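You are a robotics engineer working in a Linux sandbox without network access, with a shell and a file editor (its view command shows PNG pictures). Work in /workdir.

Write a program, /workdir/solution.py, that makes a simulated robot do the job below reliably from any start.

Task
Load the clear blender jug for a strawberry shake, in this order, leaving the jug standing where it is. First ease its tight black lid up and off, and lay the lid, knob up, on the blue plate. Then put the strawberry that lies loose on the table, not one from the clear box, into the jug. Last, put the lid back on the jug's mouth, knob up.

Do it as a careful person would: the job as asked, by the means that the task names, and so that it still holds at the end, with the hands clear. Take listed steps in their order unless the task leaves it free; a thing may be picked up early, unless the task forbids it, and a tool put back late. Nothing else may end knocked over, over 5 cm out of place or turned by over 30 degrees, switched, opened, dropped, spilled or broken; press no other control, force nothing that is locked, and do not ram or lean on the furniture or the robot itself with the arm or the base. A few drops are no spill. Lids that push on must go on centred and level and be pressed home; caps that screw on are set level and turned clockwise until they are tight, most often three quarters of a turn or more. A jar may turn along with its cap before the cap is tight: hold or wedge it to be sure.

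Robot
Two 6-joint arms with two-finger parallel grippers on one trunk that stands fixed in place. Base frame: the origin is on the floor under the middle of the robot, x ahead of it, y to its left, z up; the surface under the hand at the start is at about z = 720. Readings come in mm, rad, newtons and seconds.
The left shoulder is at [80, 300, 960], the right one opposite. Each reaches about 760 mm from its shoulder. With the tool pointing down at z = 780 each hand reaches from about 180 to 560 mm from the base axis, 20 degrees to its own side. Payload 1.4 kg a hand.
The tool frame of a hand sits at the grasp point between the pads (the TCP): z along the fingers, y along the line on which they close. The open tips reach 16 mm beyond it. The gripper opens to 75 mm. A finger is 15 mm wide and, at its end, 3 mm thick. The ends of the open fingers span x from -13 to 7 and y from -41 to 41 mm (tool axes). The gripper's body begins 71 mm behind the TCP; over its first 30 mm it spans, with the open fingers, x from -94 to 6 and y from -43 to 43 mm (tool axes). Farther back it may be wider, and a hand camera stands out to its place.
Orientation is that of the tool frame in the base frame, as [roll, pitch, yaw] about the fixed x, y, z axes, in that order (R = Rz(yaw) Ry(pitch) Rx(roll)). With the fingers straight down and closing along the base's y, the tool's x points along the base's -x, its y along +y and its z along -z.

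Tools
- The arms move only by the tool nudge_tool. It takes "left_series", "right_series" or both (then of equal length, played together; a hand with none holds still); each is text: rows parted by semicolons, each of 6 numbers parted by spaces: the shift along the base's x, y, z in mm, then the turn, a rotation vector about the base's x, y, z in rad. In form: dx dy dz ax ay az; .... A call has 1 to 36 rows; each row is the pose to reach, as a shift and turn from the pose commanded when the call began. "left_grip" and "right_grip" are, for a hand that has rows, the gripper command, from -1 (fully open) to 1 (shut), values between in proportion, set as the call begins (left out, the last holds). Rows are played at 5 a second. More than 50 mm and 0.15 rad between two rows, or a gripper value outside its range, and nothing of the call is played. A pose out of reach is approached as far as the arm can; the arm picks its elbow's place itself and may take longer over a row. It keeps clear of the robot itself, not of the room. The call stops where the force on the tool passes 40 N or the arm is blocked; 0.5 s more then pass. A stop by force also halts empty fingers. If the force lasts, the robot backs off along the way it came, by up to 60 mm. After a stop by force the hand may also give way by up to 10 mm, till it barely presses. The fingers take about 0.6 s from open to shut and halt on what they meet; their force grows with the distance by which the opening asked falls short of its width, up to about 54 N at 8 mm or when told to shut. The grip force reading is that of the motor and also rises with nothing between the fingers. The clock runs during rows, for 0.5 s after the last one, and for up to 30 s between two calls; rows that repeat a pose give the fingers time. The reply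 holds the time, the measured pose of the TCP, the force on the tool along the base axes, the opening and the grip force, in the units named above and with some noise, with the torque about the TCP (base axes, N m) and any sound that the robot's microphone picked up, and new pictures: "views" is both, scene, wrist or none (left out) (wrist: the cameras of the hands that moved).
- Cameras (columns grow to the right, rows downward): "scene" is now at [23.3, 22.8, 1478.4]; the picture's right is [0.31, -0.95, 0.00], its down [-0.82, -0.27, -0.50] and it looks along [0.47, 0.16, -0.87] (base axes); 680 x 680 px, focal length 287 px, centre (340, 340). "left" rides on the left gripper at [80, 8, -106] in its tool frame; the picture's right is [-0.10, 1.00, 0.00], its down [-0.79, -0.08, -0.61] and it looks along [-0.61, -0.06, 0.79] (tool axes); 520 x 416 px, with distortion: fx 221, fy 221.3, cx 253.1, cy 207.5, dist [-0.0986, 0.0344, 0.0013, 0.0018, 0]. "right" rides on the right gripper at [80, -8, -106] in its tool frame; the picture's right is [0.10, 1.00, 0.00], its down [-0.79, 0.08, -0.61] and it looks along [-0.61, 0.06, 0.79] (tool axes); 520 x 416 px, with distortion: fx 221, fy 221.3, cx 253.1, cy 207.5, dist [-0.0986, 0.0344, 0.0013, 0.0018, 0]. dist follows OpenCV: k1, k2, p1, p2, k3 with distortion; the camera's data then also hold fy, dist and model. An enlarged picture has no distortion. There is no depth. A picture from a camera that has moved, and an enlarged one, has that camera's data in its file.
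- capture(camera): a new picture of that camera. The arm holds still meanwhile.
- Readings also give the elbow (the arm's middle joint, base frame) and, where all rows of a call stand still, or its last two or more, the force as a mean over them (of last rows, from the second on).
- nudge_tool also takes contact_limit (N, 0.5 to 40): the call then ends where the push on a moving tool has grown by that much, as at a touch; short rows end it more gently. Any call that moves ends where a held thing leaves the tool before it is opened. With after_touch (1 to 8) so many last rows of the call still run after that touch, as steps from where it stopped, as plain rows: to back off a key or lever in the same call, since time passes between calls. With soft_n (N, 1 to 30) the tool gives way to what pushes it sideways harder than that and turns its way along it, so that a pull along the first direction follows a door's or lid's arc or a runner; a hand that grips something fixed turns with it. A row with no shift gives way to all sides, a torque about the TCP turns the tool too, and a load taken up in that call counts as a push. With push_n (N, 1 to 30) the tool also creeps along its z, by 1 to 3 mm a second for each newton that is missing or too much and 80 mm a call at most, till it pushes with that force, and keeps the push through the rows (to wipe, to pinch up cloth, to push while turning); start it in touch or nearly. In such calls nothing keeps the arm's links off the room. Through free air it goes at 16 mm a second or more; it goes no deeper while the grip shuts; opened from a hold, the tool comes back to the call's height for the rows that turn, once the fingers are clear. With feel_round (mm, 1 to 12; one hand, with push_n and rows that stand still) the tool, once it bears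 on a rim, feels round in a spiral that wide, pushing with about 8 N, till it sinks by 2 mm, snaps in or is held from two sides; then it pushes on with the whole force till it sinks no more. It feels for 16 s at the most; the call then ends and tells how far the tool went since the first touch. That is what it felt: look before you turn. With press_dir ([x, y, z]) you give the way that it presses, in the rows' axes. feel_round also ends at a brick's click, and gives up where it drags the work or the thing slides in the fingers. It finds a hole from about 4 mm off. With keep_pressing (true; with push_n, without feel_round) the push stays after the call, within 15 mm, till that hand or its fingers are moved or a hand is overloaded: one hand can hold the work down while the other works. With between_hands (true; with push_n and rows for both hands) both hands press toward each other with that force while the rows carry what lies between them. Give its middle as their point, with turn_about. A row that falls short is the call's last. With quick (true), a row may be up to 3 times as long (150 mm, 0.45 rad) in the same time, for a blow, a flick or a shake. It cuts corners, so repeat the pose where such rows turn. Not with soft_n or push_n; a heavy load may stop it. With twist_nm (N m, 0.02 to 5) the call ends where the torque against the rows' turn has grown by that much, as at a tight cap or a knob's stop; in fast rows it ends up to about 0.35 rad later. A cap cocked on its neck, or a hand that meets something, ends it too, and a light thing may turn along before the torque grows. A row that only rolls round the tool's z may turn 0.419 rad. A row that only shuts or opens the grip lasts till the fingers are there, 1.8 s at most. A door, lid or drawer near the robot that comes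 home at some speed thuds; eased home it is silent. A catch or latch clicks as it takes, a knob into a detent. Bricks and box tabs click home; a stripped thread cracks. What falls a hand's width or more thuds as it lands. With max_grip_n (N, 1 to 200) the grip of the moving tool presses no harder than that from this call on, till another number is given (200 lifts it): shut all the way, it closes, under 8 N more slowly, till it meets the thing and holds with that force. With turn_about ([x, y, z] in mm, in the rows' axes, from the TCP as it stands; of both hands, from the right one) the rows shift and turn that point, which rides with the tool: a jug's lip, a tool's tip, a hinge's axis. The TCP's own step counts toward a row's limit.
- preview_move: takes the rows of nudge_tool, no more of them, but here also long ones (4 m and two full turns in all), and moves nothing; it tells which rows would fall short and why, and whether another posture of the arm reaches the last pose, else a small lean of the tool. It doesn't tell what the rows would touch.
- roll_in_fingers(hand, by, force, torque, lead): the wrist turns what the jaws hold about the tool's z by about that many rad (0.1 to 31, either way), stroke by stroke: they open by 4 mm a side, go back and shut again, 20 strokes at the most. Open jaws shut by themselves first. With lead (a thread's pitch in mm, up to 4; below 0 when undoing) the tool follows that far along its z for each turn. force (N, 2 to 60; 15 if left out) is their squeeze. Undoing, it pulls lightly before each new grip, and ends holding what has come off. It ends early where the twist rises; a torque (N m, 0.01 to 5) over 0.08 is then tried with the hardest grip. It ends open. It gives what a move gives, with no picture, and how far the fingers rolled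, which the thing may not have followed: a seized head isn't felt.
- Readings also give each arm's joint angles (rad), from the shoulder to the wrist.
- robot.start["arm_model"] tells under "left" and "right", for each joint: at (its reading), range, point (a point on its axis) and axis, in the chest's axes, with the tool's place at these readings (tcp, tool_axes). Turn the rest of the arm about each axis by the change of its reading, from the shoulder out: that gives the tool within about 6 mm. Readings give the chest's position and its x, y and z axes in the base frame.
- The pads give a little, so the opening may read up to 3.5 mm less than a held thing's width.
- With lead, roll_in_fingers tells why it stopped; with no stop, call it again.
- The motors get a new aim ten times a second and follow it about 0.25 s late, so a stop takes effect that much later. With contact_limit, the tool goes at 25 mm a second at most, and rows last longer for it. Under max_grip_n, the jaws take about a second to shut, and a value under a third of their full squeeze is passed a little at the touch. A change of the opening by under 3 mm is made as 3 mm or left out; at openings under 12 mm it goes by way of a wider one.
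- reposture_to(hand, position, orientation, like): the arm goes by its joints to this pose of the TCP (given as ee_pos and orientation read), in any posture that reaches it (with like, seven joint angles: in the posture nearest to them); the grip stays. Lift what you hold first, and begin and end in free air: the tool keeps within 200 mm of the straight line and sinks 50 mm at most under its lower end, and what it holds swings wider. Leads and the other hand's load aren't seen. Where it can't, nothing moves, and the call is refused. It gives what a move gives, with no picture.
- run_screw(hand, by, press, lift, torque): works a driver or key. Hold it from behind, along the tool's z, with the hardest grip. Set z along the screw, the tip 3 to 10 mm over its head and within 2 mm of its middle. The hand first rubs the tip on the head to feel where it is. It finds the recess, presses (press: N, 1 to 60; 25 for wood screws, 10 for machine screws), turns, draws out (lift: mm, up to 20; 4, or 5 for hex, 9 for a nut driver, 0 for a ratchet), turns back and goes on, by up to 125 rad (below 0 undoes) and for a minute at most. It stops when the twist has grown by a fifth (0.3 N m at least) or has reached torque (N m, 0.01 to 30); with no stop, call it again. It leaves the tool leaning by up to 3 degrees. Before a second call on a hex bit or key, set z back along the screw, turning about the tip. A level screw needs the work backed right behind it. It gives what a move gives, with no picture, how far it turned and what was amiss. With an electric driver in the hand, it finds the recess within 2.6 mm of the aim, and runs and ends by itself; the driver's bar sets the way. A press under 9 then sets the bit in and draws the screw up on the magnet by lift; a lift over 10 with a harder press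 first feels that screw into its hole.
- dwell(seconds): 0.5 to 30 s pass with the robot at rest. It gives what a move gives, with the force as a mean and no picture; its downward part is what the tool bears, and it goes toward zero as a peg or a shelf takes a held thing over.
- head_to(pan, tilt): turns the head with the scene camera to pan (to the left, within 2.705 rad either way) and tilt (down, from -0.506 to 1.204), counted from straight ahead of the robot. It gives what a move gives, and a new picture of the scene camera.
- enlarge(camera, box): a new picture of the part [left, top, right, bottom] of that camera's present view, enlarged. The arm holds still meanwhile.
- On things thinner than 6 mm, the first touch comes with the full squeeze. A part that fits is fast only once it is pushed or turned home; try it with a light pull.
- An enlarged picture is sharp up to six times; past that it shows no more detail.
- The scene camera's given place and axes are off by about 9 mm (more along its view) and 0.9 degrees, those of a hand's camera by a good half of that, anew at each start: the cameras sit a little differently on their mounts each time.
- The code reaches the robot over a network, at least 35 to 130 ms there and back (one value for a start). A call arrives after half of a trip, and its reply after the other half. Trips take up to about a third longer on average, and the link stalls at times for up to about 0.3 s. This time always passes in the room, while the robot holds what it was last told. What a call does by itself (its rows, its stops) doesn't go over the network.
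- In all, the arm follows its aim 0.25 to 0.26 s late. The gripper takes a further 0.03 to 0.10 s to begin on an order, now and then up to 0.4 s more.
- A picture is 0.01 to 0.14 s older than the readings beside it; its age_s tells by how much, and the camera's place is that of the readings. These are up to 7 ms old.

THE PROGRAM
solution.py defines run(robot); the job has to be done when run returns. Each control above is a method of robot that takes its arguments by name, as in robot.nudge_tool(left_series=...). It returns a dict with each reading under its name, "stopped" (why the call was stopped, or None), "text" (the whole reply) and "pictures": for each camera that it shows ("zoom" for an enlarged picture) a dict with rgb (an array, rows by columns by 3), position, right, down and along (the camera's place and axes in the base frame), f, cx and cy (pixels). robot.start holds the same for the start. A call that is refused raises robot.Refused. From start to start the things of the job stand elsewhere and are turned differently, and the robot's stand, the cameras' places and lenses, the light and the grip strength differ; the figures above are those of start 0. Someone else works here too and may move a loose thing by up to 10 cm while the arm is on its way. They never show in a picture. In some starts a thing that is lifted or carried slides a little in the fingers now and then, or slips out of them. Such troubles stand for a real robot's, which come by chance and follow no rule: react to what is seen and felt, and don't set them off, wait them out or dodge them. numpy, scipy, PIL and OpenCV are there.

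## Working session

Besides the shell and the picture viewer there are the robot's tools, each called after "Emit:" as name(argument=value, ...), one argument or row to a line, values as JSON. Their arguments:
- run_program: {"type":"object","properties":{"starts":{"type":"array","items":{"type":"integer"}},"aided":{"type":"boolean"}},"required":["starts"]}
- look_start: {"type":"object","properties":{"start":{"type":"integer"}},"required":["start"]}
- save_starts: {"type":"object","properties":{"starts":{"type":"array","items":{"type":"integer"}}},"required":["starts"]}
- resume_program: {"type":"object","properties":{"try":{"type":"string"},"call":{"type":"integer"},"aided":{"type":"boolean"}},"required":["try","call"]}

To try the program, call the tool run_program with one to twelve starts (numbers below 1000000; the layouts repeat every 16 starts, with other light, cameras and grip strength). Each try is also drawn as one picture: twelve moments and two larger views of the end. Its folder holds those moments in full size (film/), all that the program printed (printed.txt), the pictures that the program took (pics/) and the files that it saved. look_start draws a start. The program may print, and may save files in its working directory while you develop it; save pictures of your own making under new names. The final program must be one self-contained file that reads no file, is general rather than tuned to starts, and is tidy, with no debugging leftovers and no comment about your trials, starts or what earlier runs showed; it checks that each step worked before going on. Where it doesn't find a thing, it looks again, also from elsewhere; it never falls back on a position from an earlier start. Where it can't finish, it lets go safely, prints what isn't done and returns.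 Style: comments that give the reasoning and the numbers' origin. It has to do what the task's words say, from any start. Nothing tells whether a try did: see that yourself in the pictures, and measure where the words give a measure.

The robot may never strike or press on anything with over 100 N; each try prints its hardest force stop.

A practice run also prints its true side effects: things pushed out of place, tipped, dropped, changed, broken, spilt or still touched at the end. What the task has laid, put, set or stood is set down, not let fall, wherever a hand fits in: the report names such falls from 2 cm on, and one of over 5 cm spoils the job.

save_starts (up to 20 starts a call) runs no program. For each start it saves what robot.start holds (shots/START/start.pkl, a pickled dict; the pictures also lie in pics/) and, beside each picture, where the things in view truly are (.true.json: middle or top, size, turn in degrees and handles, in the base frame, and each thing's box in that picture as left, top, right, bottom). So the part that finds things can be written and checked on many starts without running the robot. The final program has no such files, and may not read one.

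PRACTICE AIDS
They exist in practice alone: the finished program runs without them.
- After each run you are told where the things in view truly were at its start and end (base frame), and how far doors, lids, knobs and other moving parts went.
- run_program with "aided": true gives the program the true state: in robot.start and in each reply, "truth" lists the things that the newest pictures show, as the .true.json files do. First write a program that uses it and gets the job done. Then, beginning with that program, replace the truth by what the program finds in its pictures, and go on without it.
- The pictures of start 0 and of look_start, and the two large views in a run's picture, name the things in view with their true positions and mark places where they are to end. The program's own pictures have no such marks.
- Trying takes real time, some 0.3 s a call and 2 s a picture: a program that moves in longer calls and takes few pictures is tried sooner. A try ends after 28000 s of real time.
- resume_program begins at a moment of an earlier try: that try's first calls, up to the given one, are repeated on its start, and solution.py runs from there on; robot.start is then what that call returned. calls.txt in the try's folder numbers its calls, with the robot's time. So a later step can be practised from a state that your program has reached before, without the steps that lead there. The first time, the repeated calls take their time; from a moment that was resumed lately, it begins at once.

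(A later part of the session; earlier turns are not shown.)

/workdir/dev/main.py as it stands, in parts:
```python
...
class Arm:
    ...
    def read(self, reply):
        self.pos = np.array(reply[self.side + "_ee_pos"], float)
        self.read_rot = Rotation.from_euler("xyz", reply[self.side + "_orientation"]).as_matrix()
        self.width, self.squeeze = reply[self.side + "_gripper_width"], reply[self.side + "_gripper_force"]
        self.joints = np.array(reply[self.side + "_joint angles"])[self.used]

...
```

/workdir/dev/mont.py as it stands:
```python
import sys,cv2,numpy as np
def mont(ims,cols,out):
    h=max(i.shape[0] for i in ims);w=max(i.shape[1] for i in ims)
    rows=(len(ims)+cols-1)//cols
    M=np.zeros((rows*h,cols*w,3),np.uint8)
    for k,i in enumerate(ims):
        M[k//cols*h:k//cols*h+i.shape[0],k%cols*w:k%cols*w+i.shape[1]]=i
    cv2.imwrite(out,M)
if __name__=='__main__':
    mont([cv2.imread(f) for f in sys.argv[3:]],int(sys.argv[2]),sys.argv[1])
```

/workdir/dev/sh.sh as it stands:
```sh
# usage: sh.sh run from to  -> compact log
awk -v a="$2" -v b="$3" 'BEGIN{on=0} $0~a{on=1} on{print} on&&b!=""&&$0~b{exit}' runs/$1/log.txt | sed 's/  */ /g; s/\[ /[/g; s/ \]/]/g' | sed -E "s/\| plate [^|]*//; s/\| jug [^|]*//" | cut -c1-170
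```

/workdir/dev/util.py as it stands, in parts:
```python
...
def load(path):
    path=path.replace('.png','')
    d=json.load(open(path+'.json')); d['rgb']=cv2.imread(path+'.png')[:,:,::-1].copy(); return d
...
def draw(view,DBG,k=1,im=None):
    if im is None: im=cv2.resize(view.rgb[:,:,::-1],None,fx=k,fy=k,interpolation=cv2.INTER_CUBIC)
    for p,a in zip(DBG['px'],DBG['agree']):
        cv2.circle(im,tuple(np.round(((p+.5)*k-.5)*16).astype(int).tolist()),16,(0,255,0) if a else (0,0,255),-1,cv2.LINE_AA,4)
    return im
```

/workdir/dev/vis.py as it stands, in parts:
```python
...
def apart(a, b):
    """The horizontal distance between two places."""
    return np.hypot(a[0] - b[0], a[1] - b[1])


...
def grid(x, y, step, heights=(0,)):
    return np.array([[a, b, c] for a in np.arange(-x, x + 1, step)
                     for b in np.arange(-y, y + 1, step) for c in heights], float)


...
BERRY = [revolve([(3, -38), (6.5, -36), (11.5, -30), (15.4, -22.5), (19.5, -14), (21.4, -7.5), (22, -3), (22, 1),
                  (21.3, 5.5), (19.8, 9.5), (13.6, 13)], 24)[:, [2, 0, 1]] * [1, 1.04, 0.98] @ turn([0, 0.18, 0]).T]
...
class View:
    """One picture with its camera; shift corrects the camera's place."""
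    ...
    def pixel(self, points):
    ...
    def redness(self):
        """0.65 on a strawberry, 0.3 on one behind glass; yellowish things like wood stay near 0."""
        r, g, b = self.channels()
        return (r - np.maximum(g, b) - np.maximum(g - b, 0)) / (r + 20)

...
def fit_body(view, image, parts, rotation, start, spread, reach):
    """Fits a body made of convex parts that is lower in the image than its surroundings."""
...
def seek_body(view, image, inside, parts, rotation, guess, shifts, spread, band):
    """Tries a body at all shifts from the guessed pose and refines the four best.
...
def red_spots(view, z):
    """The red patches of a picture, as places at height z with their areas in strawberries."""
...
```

```bash
cd /workdir; sh dev/sh.sh 047_start46 "^plan" "has moved"; grep -E "^(find berry|see berry|plan)" runs/047_start46/log.txt | tail -20
```

```text
plan right [0. 0. -1.] -0.00 [0.3 -0. -1.]
right t 69.50 pos [500.7 -377.3 981.2] by [239.7 23.5 -36.6] f [4.5 -0.3 2.6] w 71.10 0.10 
right t 71.70 pos [501. -375.7 808.3] by [0.8 1.3 -171.6] f [-4.7 0.5 0.9] w 71.10 0.10 
 #68 capture right | 
see berry [495.1 -359.4 748.2] [230.1 0.2] 0.86
right t 73.30 pos [494.3 -363.2 788.4] by [-7.7 13.8 -13.1] f [4.7 -0.6 -0.7] w 71.10 0.00 
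 #70 capture right | 
see berry [495.1 -358. 742.7] [230.9 0.9] 0.80
miss [0.9 -2.8 43.7]
right t 74.80 pos [497.3 -359.5 773.9] by [-0.9 2.8 -23.7] f [2.6 -0.5 1.6] w 71.10 0.00 
 #72 capture right | 
see berry [496. -357.3 738.6] [231. 1.7] 0.80
miss [3.1 0.3 33.3]
right t 76.40 pos [492.1 -359. 739.3] by [-3.1 -0.3 -33.3] f [-2.3 -0.6 1.4] w 71.10 0.00 
 #74 capture right | 
see berry [492.3 -363.9 743.7] [230.8 1.1] 0.69
miss [1.6 7.3 -6.4]
right t 77.50 pos [489.1 -362.1 738.3] by [-1.6 -7.3 6.4] f [3.6 1.3 -0.7] w 71.10 0.10 
 #76 capture right | 
see berry [491.9 -366. 743.8] [230.3 1.6] 0.67
miss [-1.4 4.2 -7.4]
right t 78.60 pos [488.7 -367.6 740.5] by [1.4 -4.2 7.4] f [4.7 0.8 -1.3] w 71.10 0.00 
 #78 capture right | 
see berry [492.7 -364.5 742.2] [229.9 2.3] 0.74
miss [-2.2 -0.6 -3.7]
right t 79.70 pos [488.7 -367.8 741.] by [0. 0. 0.] f [5.4 -0.2 -2.2] w 68.00 0.10 
right t 80.70 pos [488.4 -367.8 740.8] by [0. 0. 0.] f [5.2 0.4 -2.] w 65.00 0.10 
right t 81.60 pos [487.9 -367.8 741.] by [0. 0. 0.] f [3. 0.3 -2.] w 61.90 0.00 
right t 82.60 pos [487.5 -367.9 741.5] by [0. 0. 0.] f [4. 0.6 -1.5] w 59.10 0.00 
right t 83.60 pos [486.9 -368.1 742.] by [0. 0. 0.] f [0.9 0.5 -1.8] w 56.00 0.00 
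right t 84.60 pos [487.6 -367.9 741.7] by [0. 0. 0.] f [4.7 0. -1.6] w 53.00 0.10 
right t 85.50 pos [487.1 -367.8 742.3] by [0. 0. 0.] f [2.7 -0.8 -2.2] w 50.00 0.20 
right t 86.50 pos [487.6 -368. 742.] by [0. 0. 0.] f [-1.2 0.6 -1.4] w 46.90 0.10 
right t 87.50 pos [488. -368.2 742.2] by [0. 0. 0.] f [0.3 -0.2 -1.9] w 44.10 0.10 
right t 88.70 pos [488.1 -368.2 742.2] by [0. 0. 0.] f [1.3 0.8 -0.9] w 49.00 0.00 
right t 89.70 pos [488.1 -368.2 742.3] by [0. 0. 0.] f [0.5 0.5 -1.4] w 46.00 0.10 
right t 90.60 pos [488.1 -368.3 742.3] by [0. 0. 0.] f [1. -0.5 -1.3] w 43.10 0.10 
right t 91.80 pos [488.2 -368.2 742.4] by [0. 0. 0.] f [1. 0.9 -0.3] w 48.10 0.10 
right t 92.80 pos [488.2 -368.2 742.4] by [0. 0. 0.] f [1.5 0.1 -2.6] w 45.00 0.00 
right t 93.80 pos [488.2 -368.2 742.4] by [0. 0. 0.] f [1.5 -0.6 -0.7] w 42.40 1.20 
feel 42.40 [1.2, 2.0, 1.0]
right t 97.30 pos [486.5 -368.4 770.1] by [0. 0. 30.] f [0.6 0.1 -2.1] w 42.20 0.10 
feel 42.20 [0.1, 0.1, 0.1]
right t 100.40 pos [487.5 -368.5 771.7] by [0. 0. 0.] f [3.4 0.6 -2.7] w 39.10 0.00 
SETBACK it slipped out of the right hand
left t 101.10 pos [259.1 400.2 1017.2] by [-6.7 -3.1 -9.2] f [4.2 -0.6 3.] w 74.70 0.10 
right t 102.30 pos [488.3 -369.1 818.9] by [1.2 0.9 48.8] f [-6.3 0.5 -1.2] w 39.10 0.10 
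right t 104.50 pos [504.9 -374. 976.] by [13.2 -6.9 156.7] f [7.1 0.1 2.4] w 39.10 0.20 
right t 107.50 pos [263.9 -403.3 1022.9] by [-244.9 -26. 39.] f [3.7 -0.4 2.3] w 75.00 0.20 
 #104 enlarge scene | 
foot [0.1 0.1 0.] 0.60 0.64
handle -93.00
 #105 capture scene | 
 #106 enlarge scene | 
in jug 0 
 #107 enlarge scene | 
find berry [500.7 -337.5 742.] [497.4 -343.9 742.] [252. 0.] 0.92
plan right [0. 0. -1.] -0.00 [0.3 -0. -1.]
right t 112.00 pos [500.3 -358.6 977.1] by [243.4 44.3 -47.3] f [-6.2 0. -1.5] w 71.10 0.00 
right t 114.10 pos [506.9 -357.6 811.1] by [7. -0.4 -167.5] f [-4.7 -0.1 0.8] w 71.10 0.00 
 #110 capture right | 
see berry [504.5 -327.7 697.] [234.5 0.1] 0.45
right t 116.60 pos [509.3 -333.1 747.6] by [-3.3 27. -67.1] f [-0.6 -0.6 1.6] w 71.10 0.10 
 #112 capture right | 
see berry [511.2 -333. 695.9] [250.5 -0.5] 0.41
SETBACK the strawberry has moved
plan right [ 0.  0. -1.] -0.00 [ 0.3 -0.  -1. ]
see berry [ 502.6 -329.8  701.2] [234.   -0.3] 0.48
see berry [ 512.5 -328.2  695.2] [274.3  -0.5] 0.45
find berry [ 500.7 -337.5  742. ] [ 497.4 -343.9  742. ] [252.   0.] 0.92
plan right [ 0.  0. -1.] -0.00 [ 0.3 -0.  -1. ]
see berry [ 503.8 -328.4  698.9] [231.9  -0.1] 0.52
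see berry [ 492.  -331.4  705.4] [235.7  -0.4] 0.34
find berry [ 500.7 -337.5  742. ] [ 497.4 -343.9  742. ] [252.   0.] 0.91
plan right [ 0.  0. -1.] -0.00 [ 0.3 -0.  -1. ]
see berry [ 503.7 -328.3  699.1] [236.    0.1] 0.45
see berry [ 512.2 -330.1  695.6] [277.6  -0.1] 0.41
find berry [ 500.7 -337.5  742. ] [ 497.4 -343.9  742. ] [252.   0.] 0.91
plan right [ 0.  0. -1.] -0.00 [ 0.3 -0.  -1. ]
see berry [ 503.9 -328.5  698.4] [232.6  -0.1] 0.48
see berry [ 513.1 -328.8  691. ] [262.4  -0.8] 0.43
find berry [ 500.7 -337.5  742. ] [ 497.4 -343.9  742. ] [252.   0.] 0.92
plan right [ 0.  0. -1.] -0.00 [ 0.3 -0.  -1. ]
see berry [ 503.9 -326.1  697.5] [232.7  -0.2] 0.52
see berry [ 514.  -331.7  697.8] [275.2  -0.8] 0.45
see berry [ 515.  -331.5  700.5] [282.6   0. ] 0.43
```

```bash
cd /workdir; ls runs/047_start46/pics | grep -E "right|zoom" | grep png | tr '\n' ' '; python3 - <<'EOF'
import glob,cv2,sys
sys.path.insert(0,'dev')
from mont import mont
f=sorted(glob.glob('runs/047_start46/pics/*_right.png'))
print(f[2:10])
mont([cv2.resize(cv2.imread(x)[30:290,130:390],None,fx=1.6,fy=1.6,interpolation=cv2.INTER_CUBIC) for x in f[2:10]],4,'/tmp/m.png')
EOF
```

```text
000_right.png 007_zoom.png 009_zoom.png 010_zoom.png 012_right.png 022_zoom.png 024_zoom.png 025_zoom.png 037_zoom.png 043_zoom.png 050_zoom.png 069_zoom.png 071_zoom.png 072_zoom.png 074_zoom.png 075_zoom.png 079_right.png 081_right.png 083_right.png 085_right.png 088_right.png 090_right.png 121_zoom.png 123_zoom.png 124_zoom.png 128_right.png 130_right.png 137_zoom.png 139_zoom.png 140_zoom.png 143_right.png 146_right.png 153_zoom.png 155_zoom.png 156_zoom.png 159_right.png 162_right.png 169_zoom.png 171_zoom.png 172_zoom.png 175_right.png 178_right.png 184_zoom.png 187_zoom.png 188_zoom.png 191_right.png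 193_right.png 201_zoom.png 203_zoom.png 204_zoom.png 207_right.png 209_right.png 211_right.png ['runs/047_start46/pics/079_right.png', 'runs/047_start46/pics/081_right.png', 'runs/047_start46/pics/083_right.png', 'runs/047_start46/pics/085_right.png', 'runs/047_start46/pics/088_right.png', 'runs/047_start46/pics/090_right.png', 'runs/047_start46/pics/128_right.png', 'runs/047_start46/pics/130_right.png']
```

View /tmp/m.png

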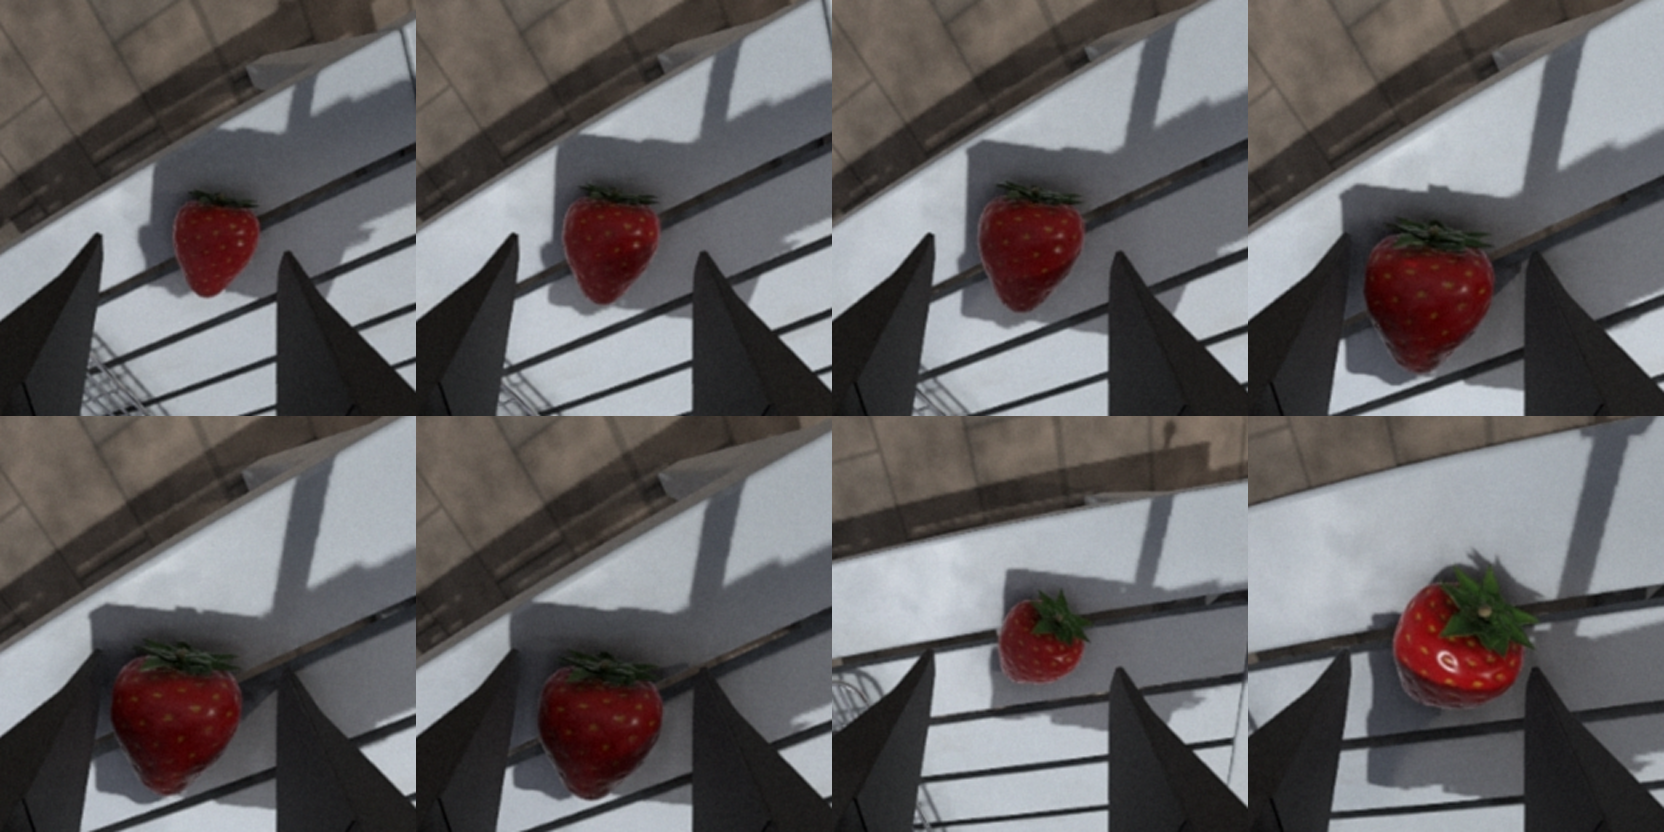

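```bash
cd /workdir; sed -n 92,99p runs/047_start46/calls.txt; cat > solution.py <<'EOF'
def run(robot):
    out=open('exp.txt','w')
    def mv(dz,n):
        r=robot.nudge_tool(right_series="; ".join("0 0 %g 0 0 0"%(dz*(i+1)/n) for i in range(n)),views="wrist")
        out.write('%.1f z%.0f w%.1f/%.1f%s | '%(r['t'],r['right_ee_pos'][2],r['right_gripper_width'],r['right_gripper_force'],'!' if r['stopped'] else '')); out.flush()
    robot.capture(camera="right")
    for i in range(7): mv(5,2)
EOF
```

```text
92 92.8 s nudge_tool
93 93.8 s nudge_tool
94 94.8 s dwell
95 95.9 s dwell
96 97.3 s nudge_tool
97 98.3 s dwell
98 99.4 s dwell
99 100.4 s nudge_tool
```

Emit:
resume_program(
  try="047_start46",
  call=95,
)

```text
start 46: the program ran to its end; ended at 103 s after 8 calls; force stops 0; side effects: none; picture: runs/048_start46/film.png
truly, at the start (base frame, mm): blender lid middle [482.0, -12.0, 932.0], turned -93.0 degrees; side plate middle [481.0, 291.0, 730.0], turned 121.0 degrees; strawberry middle [503.0, -352.0, 742.0], turned -127.0 degrees; blender jug middle [481.0, -37.0, 823.0], turned -93.0 degrees; dough ball middle [755.0, 182.0, 753.0]; pastry board middle [750.0, 180.0, 728.0], turned -88.0 degrees; glass measuring jug middle [665.0, 643.0, 779.0], turned -33.0 degrees
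truly, at the end (base frame, mm): blender lid middle [480.0, 291.0, 746.0], turned -57.0 degrees; side plate middle [481.0, 291.0, 730.0], turned 121.0 degrees; strawberry middle [507.0, -340.0, 735.0], turned -131.0 degrees; blender jug middle [481.0, -37.0, 823.0], turned -93.0 degrees; cooling rack middle [820.0, -210.0, 729.0], turned 0.0 degrees
```

```bash
cd /workdir; cat runs/048*/exp.txt; python3 - <<'EOF'
import glob,cv2,sys
sys.path.insert(0,'dev')
from mont import mont
f=sorted(glob.glob('runs/048*/pics/*_right.png'))
mont([cv2.resize(cv2.imread(x)[110:290,170:350],None,fx=2.2,fy=2.2,interpolation=cv2.INTER_CUBIC) for x in f[:8]],4,'/tmp/m.png')
EOF
```

```text
96.9 z745 w42.2/0.7 | 98.1 z750 w42.2/0.1 | 99.2 z755 w42.2/0.0 | 100.2 z760 w42.2/0.0 | 101.2 z766 w42.2/0.1 | 102.2 z770 w42.2/0.1 | 103.2 z774 w42.2/0.0 | 
```

View /tmp/m.png

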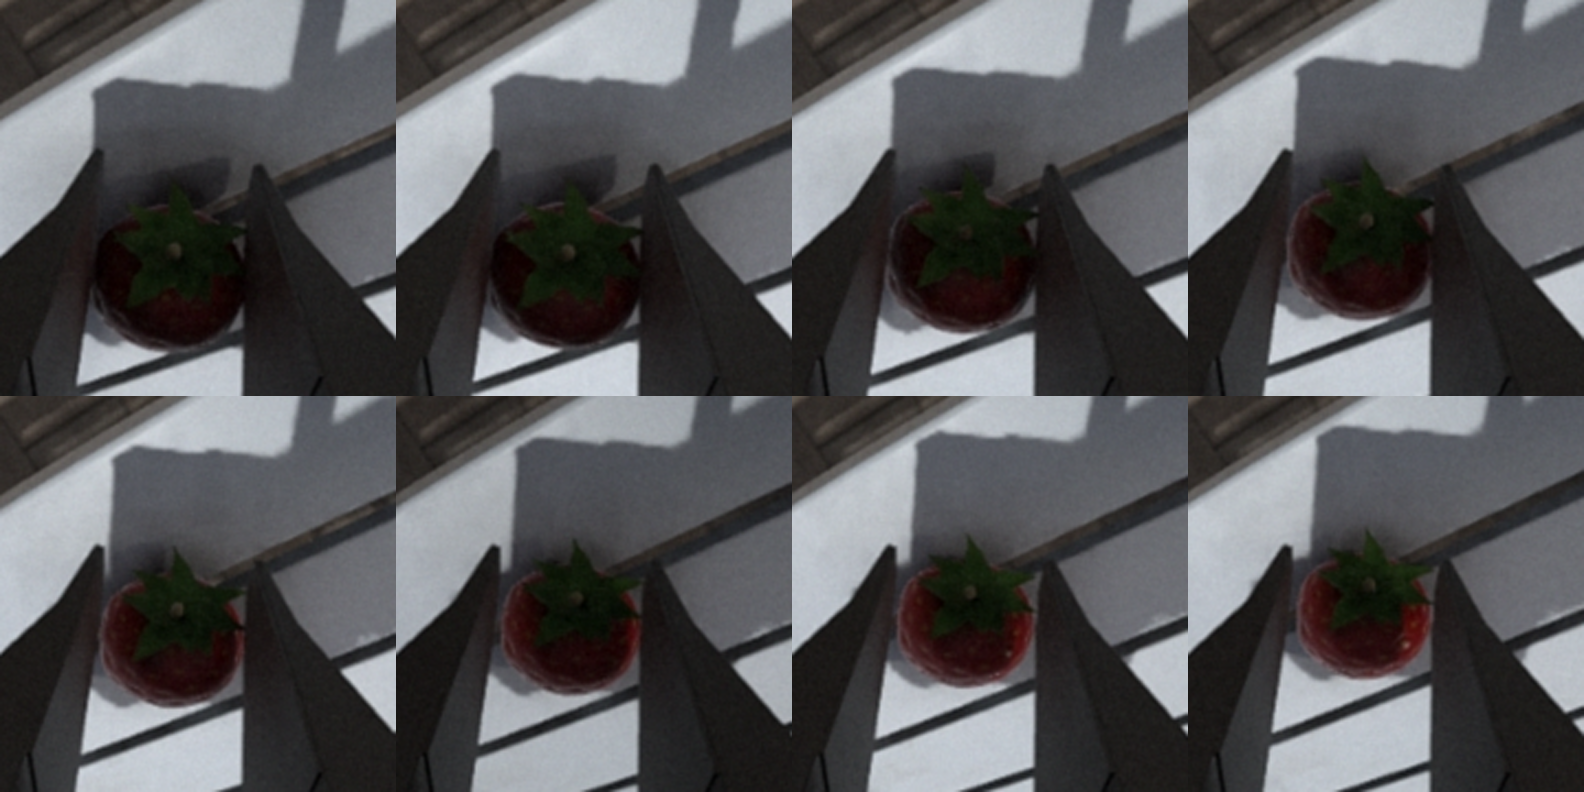

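```bash
cd /workdir; cp /tmp/full.py solution.py; grep -E "^(gauge|seat)" runs/047_start50/log.txt; sh dev/sh.sh 047_start50 "^ease" "^handle" | grep -v "#"; echo; grep -n -B8 -A12 "SETBACK" runs/047_start47/log.txt | sed 's/  */ /g' | cut -c1-150
```

```text
seat [626.2  55.  925. ] [ 0.3 -0.5] foot [627.1  56.  720. ] 0.78
gauge right [ 4.1 -0.9  7.6] [ 1.4  2.2 -1.9] 54.00
gauge left [ 3.2 -8.3  5.1] [-1.9  2.4  1.8] 42.00
ease [0.1 -0. 0.] 0.74 0.78
left t 44.00 pos [621.2 48. 1015.6] by [-2.7 1.4 33.4] f [-7.6 4.3 -4.4] w 51.00 53.90 
left t 47.20 pos [520. 416.7 1021.6] by [-101.4 372.3 2.8] f [3.1 -0.5 0.7] w 51.00 53.70 
left t 49.40 pos [519.4 420. 836.8] by [-0.2 3.6 -194.2] f [1.1 -1.2 1.3] w 51.00 53.90 
held [528.1 422.1 806.8] [0.3 -1.] 0.79 slid [0.2 -0.1 0.4] [0.2 -0.3]
plate [526.5 432.3 720.] 0.53
head lid [510.9 415.1 820.6] [0.9 0.4] 0.57 offset [17.2 7. -13.8] was [1.3 -10.8 7.9]
left t 52.00 pos [533.1 436.4 776.1] by [16.2 17.4 -63.4] f [-2.1 -1.9 4.4] w 51.00 54.10 
left t 53.40 pos [539.9 438.4 775.7] by [2.5 1. -5.9] f [-5.4 -2.3 4.8] w 51.00 54.40 
lower [4.9 1.2 20.5] [0.4 -1.] 0.00
left t 54.60 pos [540.5 438.8 775.4] by [-4.3 -1. -5.8] f [-5.6 -1.4 5.1] w 51.00 54.30 
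lower [5.5 1.7 20.2] [0.5 -1.1] 0.00
left t 55.80 pos [540.3 439.1 775.] by [-4.9 -1.4 -5.8] f [-2.3 -1.8 6.2] w 51.00 54.10 
lower [5.3 2. 19.8] [0.5 -1.1] 0.00
left t 57.00 pos [540. 439.1 774.5] by [-4.7 -1.7 -5.8] f [-4.9 -2.6 7.8] w 51.00 53.90 
lower [5. 2. 19.3] [0.5 -1.1] 0.00
SETBACK the lid comes to rest too high
left t 60.20 pos [500.9 417.5 981.4] by [-20.2 -18.8 243.9] f [0. 0.1 -4.4] w 51.00 54.00 
left t 61.50 pos [519.1 419.4 1015.2] by [18.9 2.8 37.] f [-1.3 0.3 -4.5] w 51.00 53.70 
right t 62.30 pos [258.8 -399.3 1015.4] by [0.6 -1. 4.1] f [-1.1 3. -3.3] w 75.10 0.00 
find plate [537.7 437.9 720.] [536.8 437.7 720.] 0.43
left t 63.50 pos [531. 423.7 1029.9] by [10.9 5.6 2.8] f [-6.9 -1.8 -4.9] w 51.00 54.20 
left t 64.30 pos [531.5 425.1 1019.2] by [-1. 1.3 -11.9] f [-1.6 -0.9 0.6] w 51.00 54.10 
left t 66.60 pos [531. 425.1 829.9] by [-1.5 -0.1 -192.2] f [-2.1 0.1 2.8] w 51.00 54.20 
held [538.6 427.1 799.] [-0.1 1.] 0.81 slid [-0.6 -0.1 -0.8] [-0.3 1.1]
plate [536.7 436.8 720.] 0.54
head lid [543.5 436.2 782.3] [-1.1 -0.7] 0.54 offset [-4.9 -9.1 16.7] was [1.3 -10.8 7.9]
left t 68.30 pos [523.7 425.4 805.] by [-7.3 0.5 -25.4] f [0.9 0.1 0.7] w 51.00 54.30 
left t 69.50 pos [524. 426.1 798.5] by [0. 0.2 -6.1] f [-0.5 0.6 0.9] w 51.00 54.00 
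lower [0.2 0.5 12.] [0.1 0.1] 0.00
left t 70.80 pos [523.6 426.2 792.7] by [-0.3 -0.5 -6.] f [-0.1 -0.5 2.] w 51.00 54.00 
lower [0.1 0.4 6.2] [-0.2 -0.4] 0.00
left t 72.00 pos [521.5 425.4 787.1] by [-1.8 -1.1 -5.9] f [-0.8 -0.7 1.9] w 51.00 53.50 
lower [-2.1 -0.2 0.6] [0.1 -0.2] 0.00
left t 72.80 pos [519.8 424.5 781.9] by [0.3 -0.3 -3.] f [-0.8 0. 1.3] w 51.00 54.50 
lower [-4.1 -1.2 -4.7] [-0.1 0.4] 0.00
left t 73.80 pos [519.8 424.8 778.5] by [2. 0.6 -3.1] f [-3.6 -0.5 1.5] w 51.00 53.80 
lower [-4.2 -0.9 -8.1] [-0.1 0.5] 0.00
left t 74.80 pos [522.6 425.6 776.] by [2. 0.3 -3.1] f [-3.1 -0.3 1.3] w 51.00 54.30 
lower [-1.1 -0. -10.5] [0. -0.1] 0.00
left t 75.80 pos [525. 426.3 776.4] by [-0.8 -0.5 -3.] f [-1.2 0.4 2.2] w 51.00 53.40 
lower [1.8 0.9 -10.] [0.4 -0.9] 0.00
left t 77.20 pos [524.4 427.3 775.9] by [-8.2 -2.2 -11.] f [-0.5 -0.2 5.6] w 51.00 53.90 
lower [1.1 1.9 -10.5] [0.4 -0.9] 1.43
left t 78.40 pos [524.6 426.5 775.1] by [-8.2 -2.3 -10.9] f [-1.9 0.6 6.8] w 51.00 54.00 
lower [1.3 1.1 -11.3] [0.4 -0.7] 2.82
left t 79.60 pos [524.8 426.9 773.9] by [-8.2 -2.2 -11.] f [-3.2 0.4 7.5] w 51.00 53.70 
lower [1.4 1.6 -12.5] [0.4 -0.6] 4.16
left t 81.20 pos [525.5 426.7 775.2] by [14.5 4. 19.3] f [-1.3 0.5 3.4] w 51.00 53.40 
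left t 82.80 pos [524. 426.3 773.9] by [0. 0. 0.] f [-0.2 0.6 3.3] w 74.80 0.10 
left t 86.00 pos [522.5 421.3 998.4] by [6. -1.3 244.1] f [-2.8 0. -3.1] w 74.80 0.00 
left t 87.10 pos [529.6 424.6 1016.5] by [7.5 3.7 19.6] f [0.1 -0.4 -2.6] w 74.80 0.00 
left t 89.10 pos [263.3 401. 1025.5] by [-269.6 -24.6 -1.5] f [3.4 -1.1 2.4] w 74.80 0.00 
flat lid [532.9 433.9 739.] [532.5 433.4 739.] [0. -0.] 0.80
find plate [538.3 437.8 720.] [536.8 437.7 720.] 0.43
foot [0.3 0.1 0.] 0.70 0.78
handle -93.00

167-near [476.9 234.2 739.8] [1.1 0.1] 0.67 miss [-0.2 0.1 0.4]
168-left t 116.80 pos [471.4 234.8 773.7] by [0. 0. 0.] f [-2.5 -0.9 2.9] w 50.60 59.10 
169- #112 capture left | 
170-held [477.2 233.2 740.1] [1. 0.2] 0.75 slid [ 0.2 -1. 0.3] [-0. 0.1]
171-left t 118.10 pos [470.6 235.6 776.5] by [-0.1 0.6 9.9] f [ 2.6 -0.4 -4.6] w 50.60 59.00 
172-left t 119.20 pos [469.9 235.6 784.1] by [ 0.7 -0.2 9.9] f [ 0.8 -1.2 -2.2] w 50.90 59.20 
173-left t 120.40 pos [471. 235.5 795.1] by [ 1.4 -0.2 9.9] f [ 1.4 -0.6 -3.7] w 52.10 0.40 
174-feel 0.00 [0.4, 38.0, 37.9]
175:SETBACK it slipped out of the left hand
176-left t 123.50 pos [474.7 234.5 803.8] by [ -2.4 -0.4 218.1] f [-0.5 0.2 0. ] w 0.00 37.90 stopped in row 1 (left hand): the held thing left the to
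177-left t 126.20 pos [ 470. 234.4 1008.2] by [ -3.8 0.1 211.2] f [ 0.5 1.4 -4. ] w 0.00 38.00 
178-left t 128.20 pos [ 262.2 399.8 1023.4] by [-210. 165.6 6.8] f [ 1.9 -0.4 1.2] w 74.60 0.00 
179-right t 128.90 pos [ 259.5 -399.7 1017.9] by [ 4. -1.1 -3.8] f [-0.4 -0.5 1.1] w 74.90 0.10 
180- #122 capture scene | 
181- #123 enlarge scene | 
182-flat lid [470.3 246.1 739. ] [471.2 246.3 739. ] [-0. 0.] 0.83
183- #124 enlarge scene | 
184-foot [0. 0. 0.] 0.98 0.96
185-left t 132.10 pos [ 443.7 240.2 1011.9] by [ 185.4 -163.4 -8.4] f [-3.3 0.9 -2.4] w 74.60 0.10 
186-left t 134.30 pos [452.3 234.5 837.1] by [ 3.9 -3.8 -182. ] f [0.1 1.5 2.9] w 74.60 0.10 
187- #127 capture left | 
```

```bash
cd /workdir; cat > dev/offs.py <<'EOF'
import glob,re,sys,numpy as np
num=lambda s:[float(x) for x in re.findall(r'-?\d+\.?\d*',s)]
np.set_printoptions(precision=0,suppress=True)
for b in sys.argv[1:]:
  for d in sorted(glob.glob('/workdir/runs/%s_*'%b)):
    T=open(d+'/log.txt').read().split('\n')
    i=next((i for i,l in enumerate(T) if l.startswith('head lid')),None)
    if i is None: continue
    v=num(T[i]); m=v[5]; off=np.array(v[6:9]); was=np.array(v[9:12]); used=off if m>0.45 else was
    pl=np.array(num([l for l in T[:i] if l.startswith('plate')][-1])[:3])
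    z=None;lid=None
    for l in T[i:]:
        if l.startswith('lower'):
            w=num(l)
            if w[5]==0: z=w[2]; xy=np.array(w[:2])
        if l.startswith('flat lid'): lid=np.array(num(l)[3:6]); break
        if l.startswith('SETB'): break
    true=np.r_[pl[:2]+used[:2]+xy-lid[:2],used[2]+z] if lid is not None else np.zeros(3)
    print(d[14:],'m%.2f'%m,'plate',pl[:2],'head-true',off-true,'was-true',was-true,'lid-plate',None if lid is None else (lid-pl)[:2])
EOF
python3 dev/offs.py 025 047 019
```

```text
025_start17 m0.66 plate [494. 416.] head-true [-1. -1.  3.] was-true [1. 0. 2.] lid-plate [-2. -1.]
025_start20 m0.66 plate [443. 135.] head-true [ 1. -2.  6.] was-true [ 4. -4.  4.] lid-plate [-1. -1.]
025_start30 m0.63 plate [481. 298.] head-true [-3. -2.  6.] was-true [-5. -9.  4.] lid-plate [-5. -2.]
025_start32 m0.74 plate [375. 382.] head-true [-1. -5.  0.] was-true [ -1. -19.   3.] lid-plate [-1. -4.]
025_start33 m0.66 plate [504. 421.] head-true [-3.  8.  2.] was-true [ 3. 12.  1.] lid-plate [-3.  9.]
025_start34 m0.61 plate [509. 445.] head-true [  8.   5. -12.] was-true [-7. -8.  3.] lid-plate [14.  6.]
025_start35 m0.63 plate [398. 168.] head-true [ 0. -0.  5.] was-true [1. 1. 4.] lid-plate [ 2. -1.]
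025_start36 m0.67 plate [423. 139.] head-true [-9. -3. -2.] was-true [-15.  -7.  -3.] lid-plate [-7. -4.]
025_start37 m0.57 plate [434. 312.] head-true [-3. -1.  5.] was-true [6. 0. 4.] lid-plate [-3. -0.]
025_start38 m0.62 plate [453. 329.] head-true [-4. -3.  6.] was-true [-3. -1.  1.] lid-plate [-4. -4.]
025_start39 m0.62 plate [471. 301.] head-true [-4. -4.  8.] was-true [ 1. -9.  2.] lid-plate [-6. -4.]
025_start40 m0.62 plate [439. 356.] head-true [-3. -2.  5.] was-true [-2. -3.  1.] lid-plate [-2. -1.]
047_start41 m0.62 plate [496. 172.] head-true [-2.  2.  3.] was-true [ 0. -1.  6.] lid-plate [-2.  0.]
047_start42 m0.66 plate [455. 303.] head-true [-3.  1.  2.] was-true [1. 2. 4.] lid-plate [-2.  1.]
047_start43 m0.62 plate [461. 319.] head-true [-6. -4.  8.] was-true [-8. -6.  3.] lid-plate [-6. -2.]
047_start44 m0.64 plate [502. 295.] head-true [-5.  1.  6.] was-true [-2.  1.  4.] lid-plate [-6.  1.]
047_start45 m0.61 plate [551. 408.] head-true [-8. -3. -2.] was-true [ -5. -10.  -6.] lid-plate [-6. -2.]
047_start46 m0.61 plate [474. 291.] head-true [-1. -0.  3.] was-true [-1. -6.  4.] lid-plate [-1.  0.]
047_start47 m0.64 plate [476. 242.] head-true [-3.  4.  7.] was-true [5. 2. 2.] lid-plate [-5.  5.]
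047_start49 m0.63 plate [489. 398.] head-true [-7. -5. -2.] was-true [-1. -3. -6.] lid-plate [-5. -4.]
047_start50 m0.57 plate [526. 432.] head-true [ 17.   7. -14.] was-true [  1. -11.   8.] lid-plate None
047_start51 m0.67 plate [389. 173.] head-true [1. 1. 3.] was-true [2. 4. 4.] lid-plate [-0.  1.]
047_start52 m0.67 plate [439. 141.] head-true [-2.  1.  5.] was-true [-2. -1.  4.] lid-plate [-0.  1.]
047_start55 m0.61 plate [470. 318.] head-true [ 1.  2. -1.] was-true [4. 4. 1.] lid-plate [2. 2.]
019_start16 m0.73 plate [368. 381.] head-true [-2. -4. -0.] was-true [  1. -17.   2.] lid-plate [ 3. -2.]
019_start17 m0.63 plate [494. 416.] head-true [-1.  1.  2.] was-true [2. 3. 2.] lid-plate [1. 2.]
019_start18 m0.59 plate [529. 444.] head-true [-2.  2.  4.] was-true [2. 1. 1.] lid-plate [0. 2.]
019_start23 m0.62 plate [464. 311.] head-true [-2. -1.  2.] was-true [ 2. -1.  1.] lid-plate [-0. -1.]
019_start24 m0.63 plate [447. 365.] head-true [-8. -4. 14.] was-true [-1.  2.  1.] lid-plate [-4. -3.]
019_start26 m0.62 plate [491. 296.] head-true [-4. -2.  5.] was-true [ 1. -6.  3.] lid-plate [-3. -2.]
019_start28 m0.62 plate [518. 313.] head-true [-0.  1. -0.] was-true [-4.  2.  3.] lid-plate [1. 2.]
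019_start29 m0.68 plate [558. 413.] head-true [-2. -4.  5.] was-true [  1. -10.   1.] lid-plate [-1. -3.]
019_start30 m0.62 plate [481. 298.] head-true [-3. -1.  3.] was-true [-6. -9.  4.] lid-plate [-0. -1.]
019_start31 m0.62 plate [463. 238.] head-true [-4. -0.  6.] was-true [-5. -4.  2.] lid-plate [-1.  1.]
```

```bash
cd /workdir; cat dev/util.py; sed -n 1,40p dev/t11.py; cat runs/047_start46/pics/128_right.json | head -c 700
```

```text
import json,cv2,numpy as np,pickle,glob
from mont import mont
np.set_printoptions(precision=2, suppress=True, linewidth=170)
def load(path):
    path=path.replace('.png','')
    d=json.load(open(path+'.json')); d['rgb']=cv2.imread(path+'.png')[:,:,::-1].copy(); return d
def start(s): return pickle.load(open(f'/workdir/shots/{s}/start.pkl','rb'))
def true(s,cam='scene'): return {t['name']:t for t in json.load(open(f'/workdir/shots/{s}/pics/000_{cam}.true.json'))['things']}
def draw(view,DBG,k=1,im=None):
    if im is None: im=cv2.resize(view.rgb[:,:,::-1],None,fx=k,fy=k,interpolation=cv2.INTER_CUBIC)
    for p,a in zip(DBG['px'],DBG['agree']):
        cv2.circle(im,tuple(np.round(((p+.5)*k-.5)*16).astype(int).tolist()),16,(0,255,0) if a else (0,0,255),-1,cv2.LINE_AA,4)
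    return im
from t5 import *
V=pickle.load(open('berryviews.pkl','rb'))
o=[]
for f,c,y in V:
    if 'zoom' not in f: continue
    v=View(load(f)); spot,size=min(red_spots(v,742),key=lambda s:apart(s[0],c)); b,m=berry_at(v,spot)
    o.append('%.0f/%.2f/%.2f'%((np.degrees(b[3]-y)+180)%360-180,m,size))
print(' '.join(o))
for s in range(16):
    v=View(start(s)['pictures']['scene']); print(s,[(p[:2].round().tolist(),round(z,2)) for p,z in red_spots(v,742)],true(s)['strawberry']['centre'],end='; ')
print()
for run in sorted(glob.glob('../runs/01[269]_start*')):
    L=pickle.load(open(run+'/log.pkl','rb')); fs=sorted(glob.glob(run+'/pics/*.png'))[3:]
    P=[(n,k,r) for n,k,r in L[1:] if n in('capture','enlarge')]
    seat=np.array(re.search(r'seat \[(.*?)\]',open(run+'/log.txt').read()).group(1).split(),float); o=[]
    for f,(n,k,r) in zip(fs,P):
        if n!='enlarge': continue
        v=View(load(f)); 
        if np.linalg.norm(v.pixel(seat-80*UP)-340)>30: continue
        t=[x for x in r.get('truth') or [] if x['name']=='strawberry']; inj=bool(t) and t[0]['centre'][2]>750
        sp=[(p,z) for p,z in red_spots(v,767) if apart(p,seat)<70]
        if sp or inj: o.append('%s %.2f %.0f'%('in' if inj else 'OUT',sum(z for _,z in sp),apart(np.average([p for p,_ in sp],0,[z for _,z in sp]),seat) if sp else -1))
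    print(run[8:],o[:2])
{"position": [498.6, -425.7, 924.3], "right": [-0.9656, 0.249, 0.0749], "down": [0.2507, 0.815, 0.5225], "along": [0.0691, 0.5233, -0.8493], "f": 221.0, "cx": 253.1, "cy": 207.5, "fy": 221.3, "dist": [-0.0986, 0.0344, 0.0013, 0.0018, 0], "model": "radial", "age_s": 0.021}
```

```bash
cd /workdir/dev; cat > t12.py <<'EOF'
from util import *
src=open('vis.py').read()
DBG={}
def LOG_OUTLINE(p,a): DBG['px']=p; DBG['agree']=a
exec(src)
if __name__=='__main__':
  ims=[]
  for n in ('123_zoom','124_zoom','128_right','130_right','146_right','211_right'):
    v=View(load('../runs/047_start46/pics/'+n))
    spots=red_spots(v,742); spot=min(spots,key=lambda s:apart(s[0],[500,-340]))[0]
    red=np.clip(v.redness()/0.24,0,1)
    best=None
    for yaw in np.radians([200,215,230,245,260]):
      for pitch in (-0.9,-0.7,-0.5):
        b,m=seek_body(v,-0.45*red,np.clip(2*red-0.5,0,1),BERRY,berry_rotation,np.r_[spot,yaw,pitch],grid(10,10,5,(-10,0,10)),(12,12,12,0.4,0.3),band=5)
        if best is None or m>best[1]: best=(b,m)
    b,m=fit_body(v,-0.45*red,BERRY,berry_rotation,best[0],(12,12,12,0.4,0.3),3)
    print(n,b[:3],np.degrees(b[3:]),m)
    k=400/ (70*v.f[0]/np.linalg.norm(b[:3]-v.eye)); im=draw(v,DBG,k); c=((v.pixel(b[:3])+.5)*k).astype(int)
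    im=cv2.copyMakeBorder(im,250,250,250,250,cv2.BORDER_CONSTANT); ims.append(im[c[1]+30:c[1]+470,c[0]+30:c[0]+470])
  mont(ims,3,'/tmp/m.png')
EOF
timeout 500 python3 t12.py
```

```text
Traceback (most recent call last):
  File "/workdir/dev/t12.py", line 10, in <module>
    spots=red_spots(v,742); spot=min(spots,key=lambda s:apart(s[0],[500,-340]))[0]
                                 ~~~^^^^^^^^^^^^^^^^^^^^^^^^^^^^^^^^^^^^^^^^^^^
ValueError: min() iterable argument is empty
```

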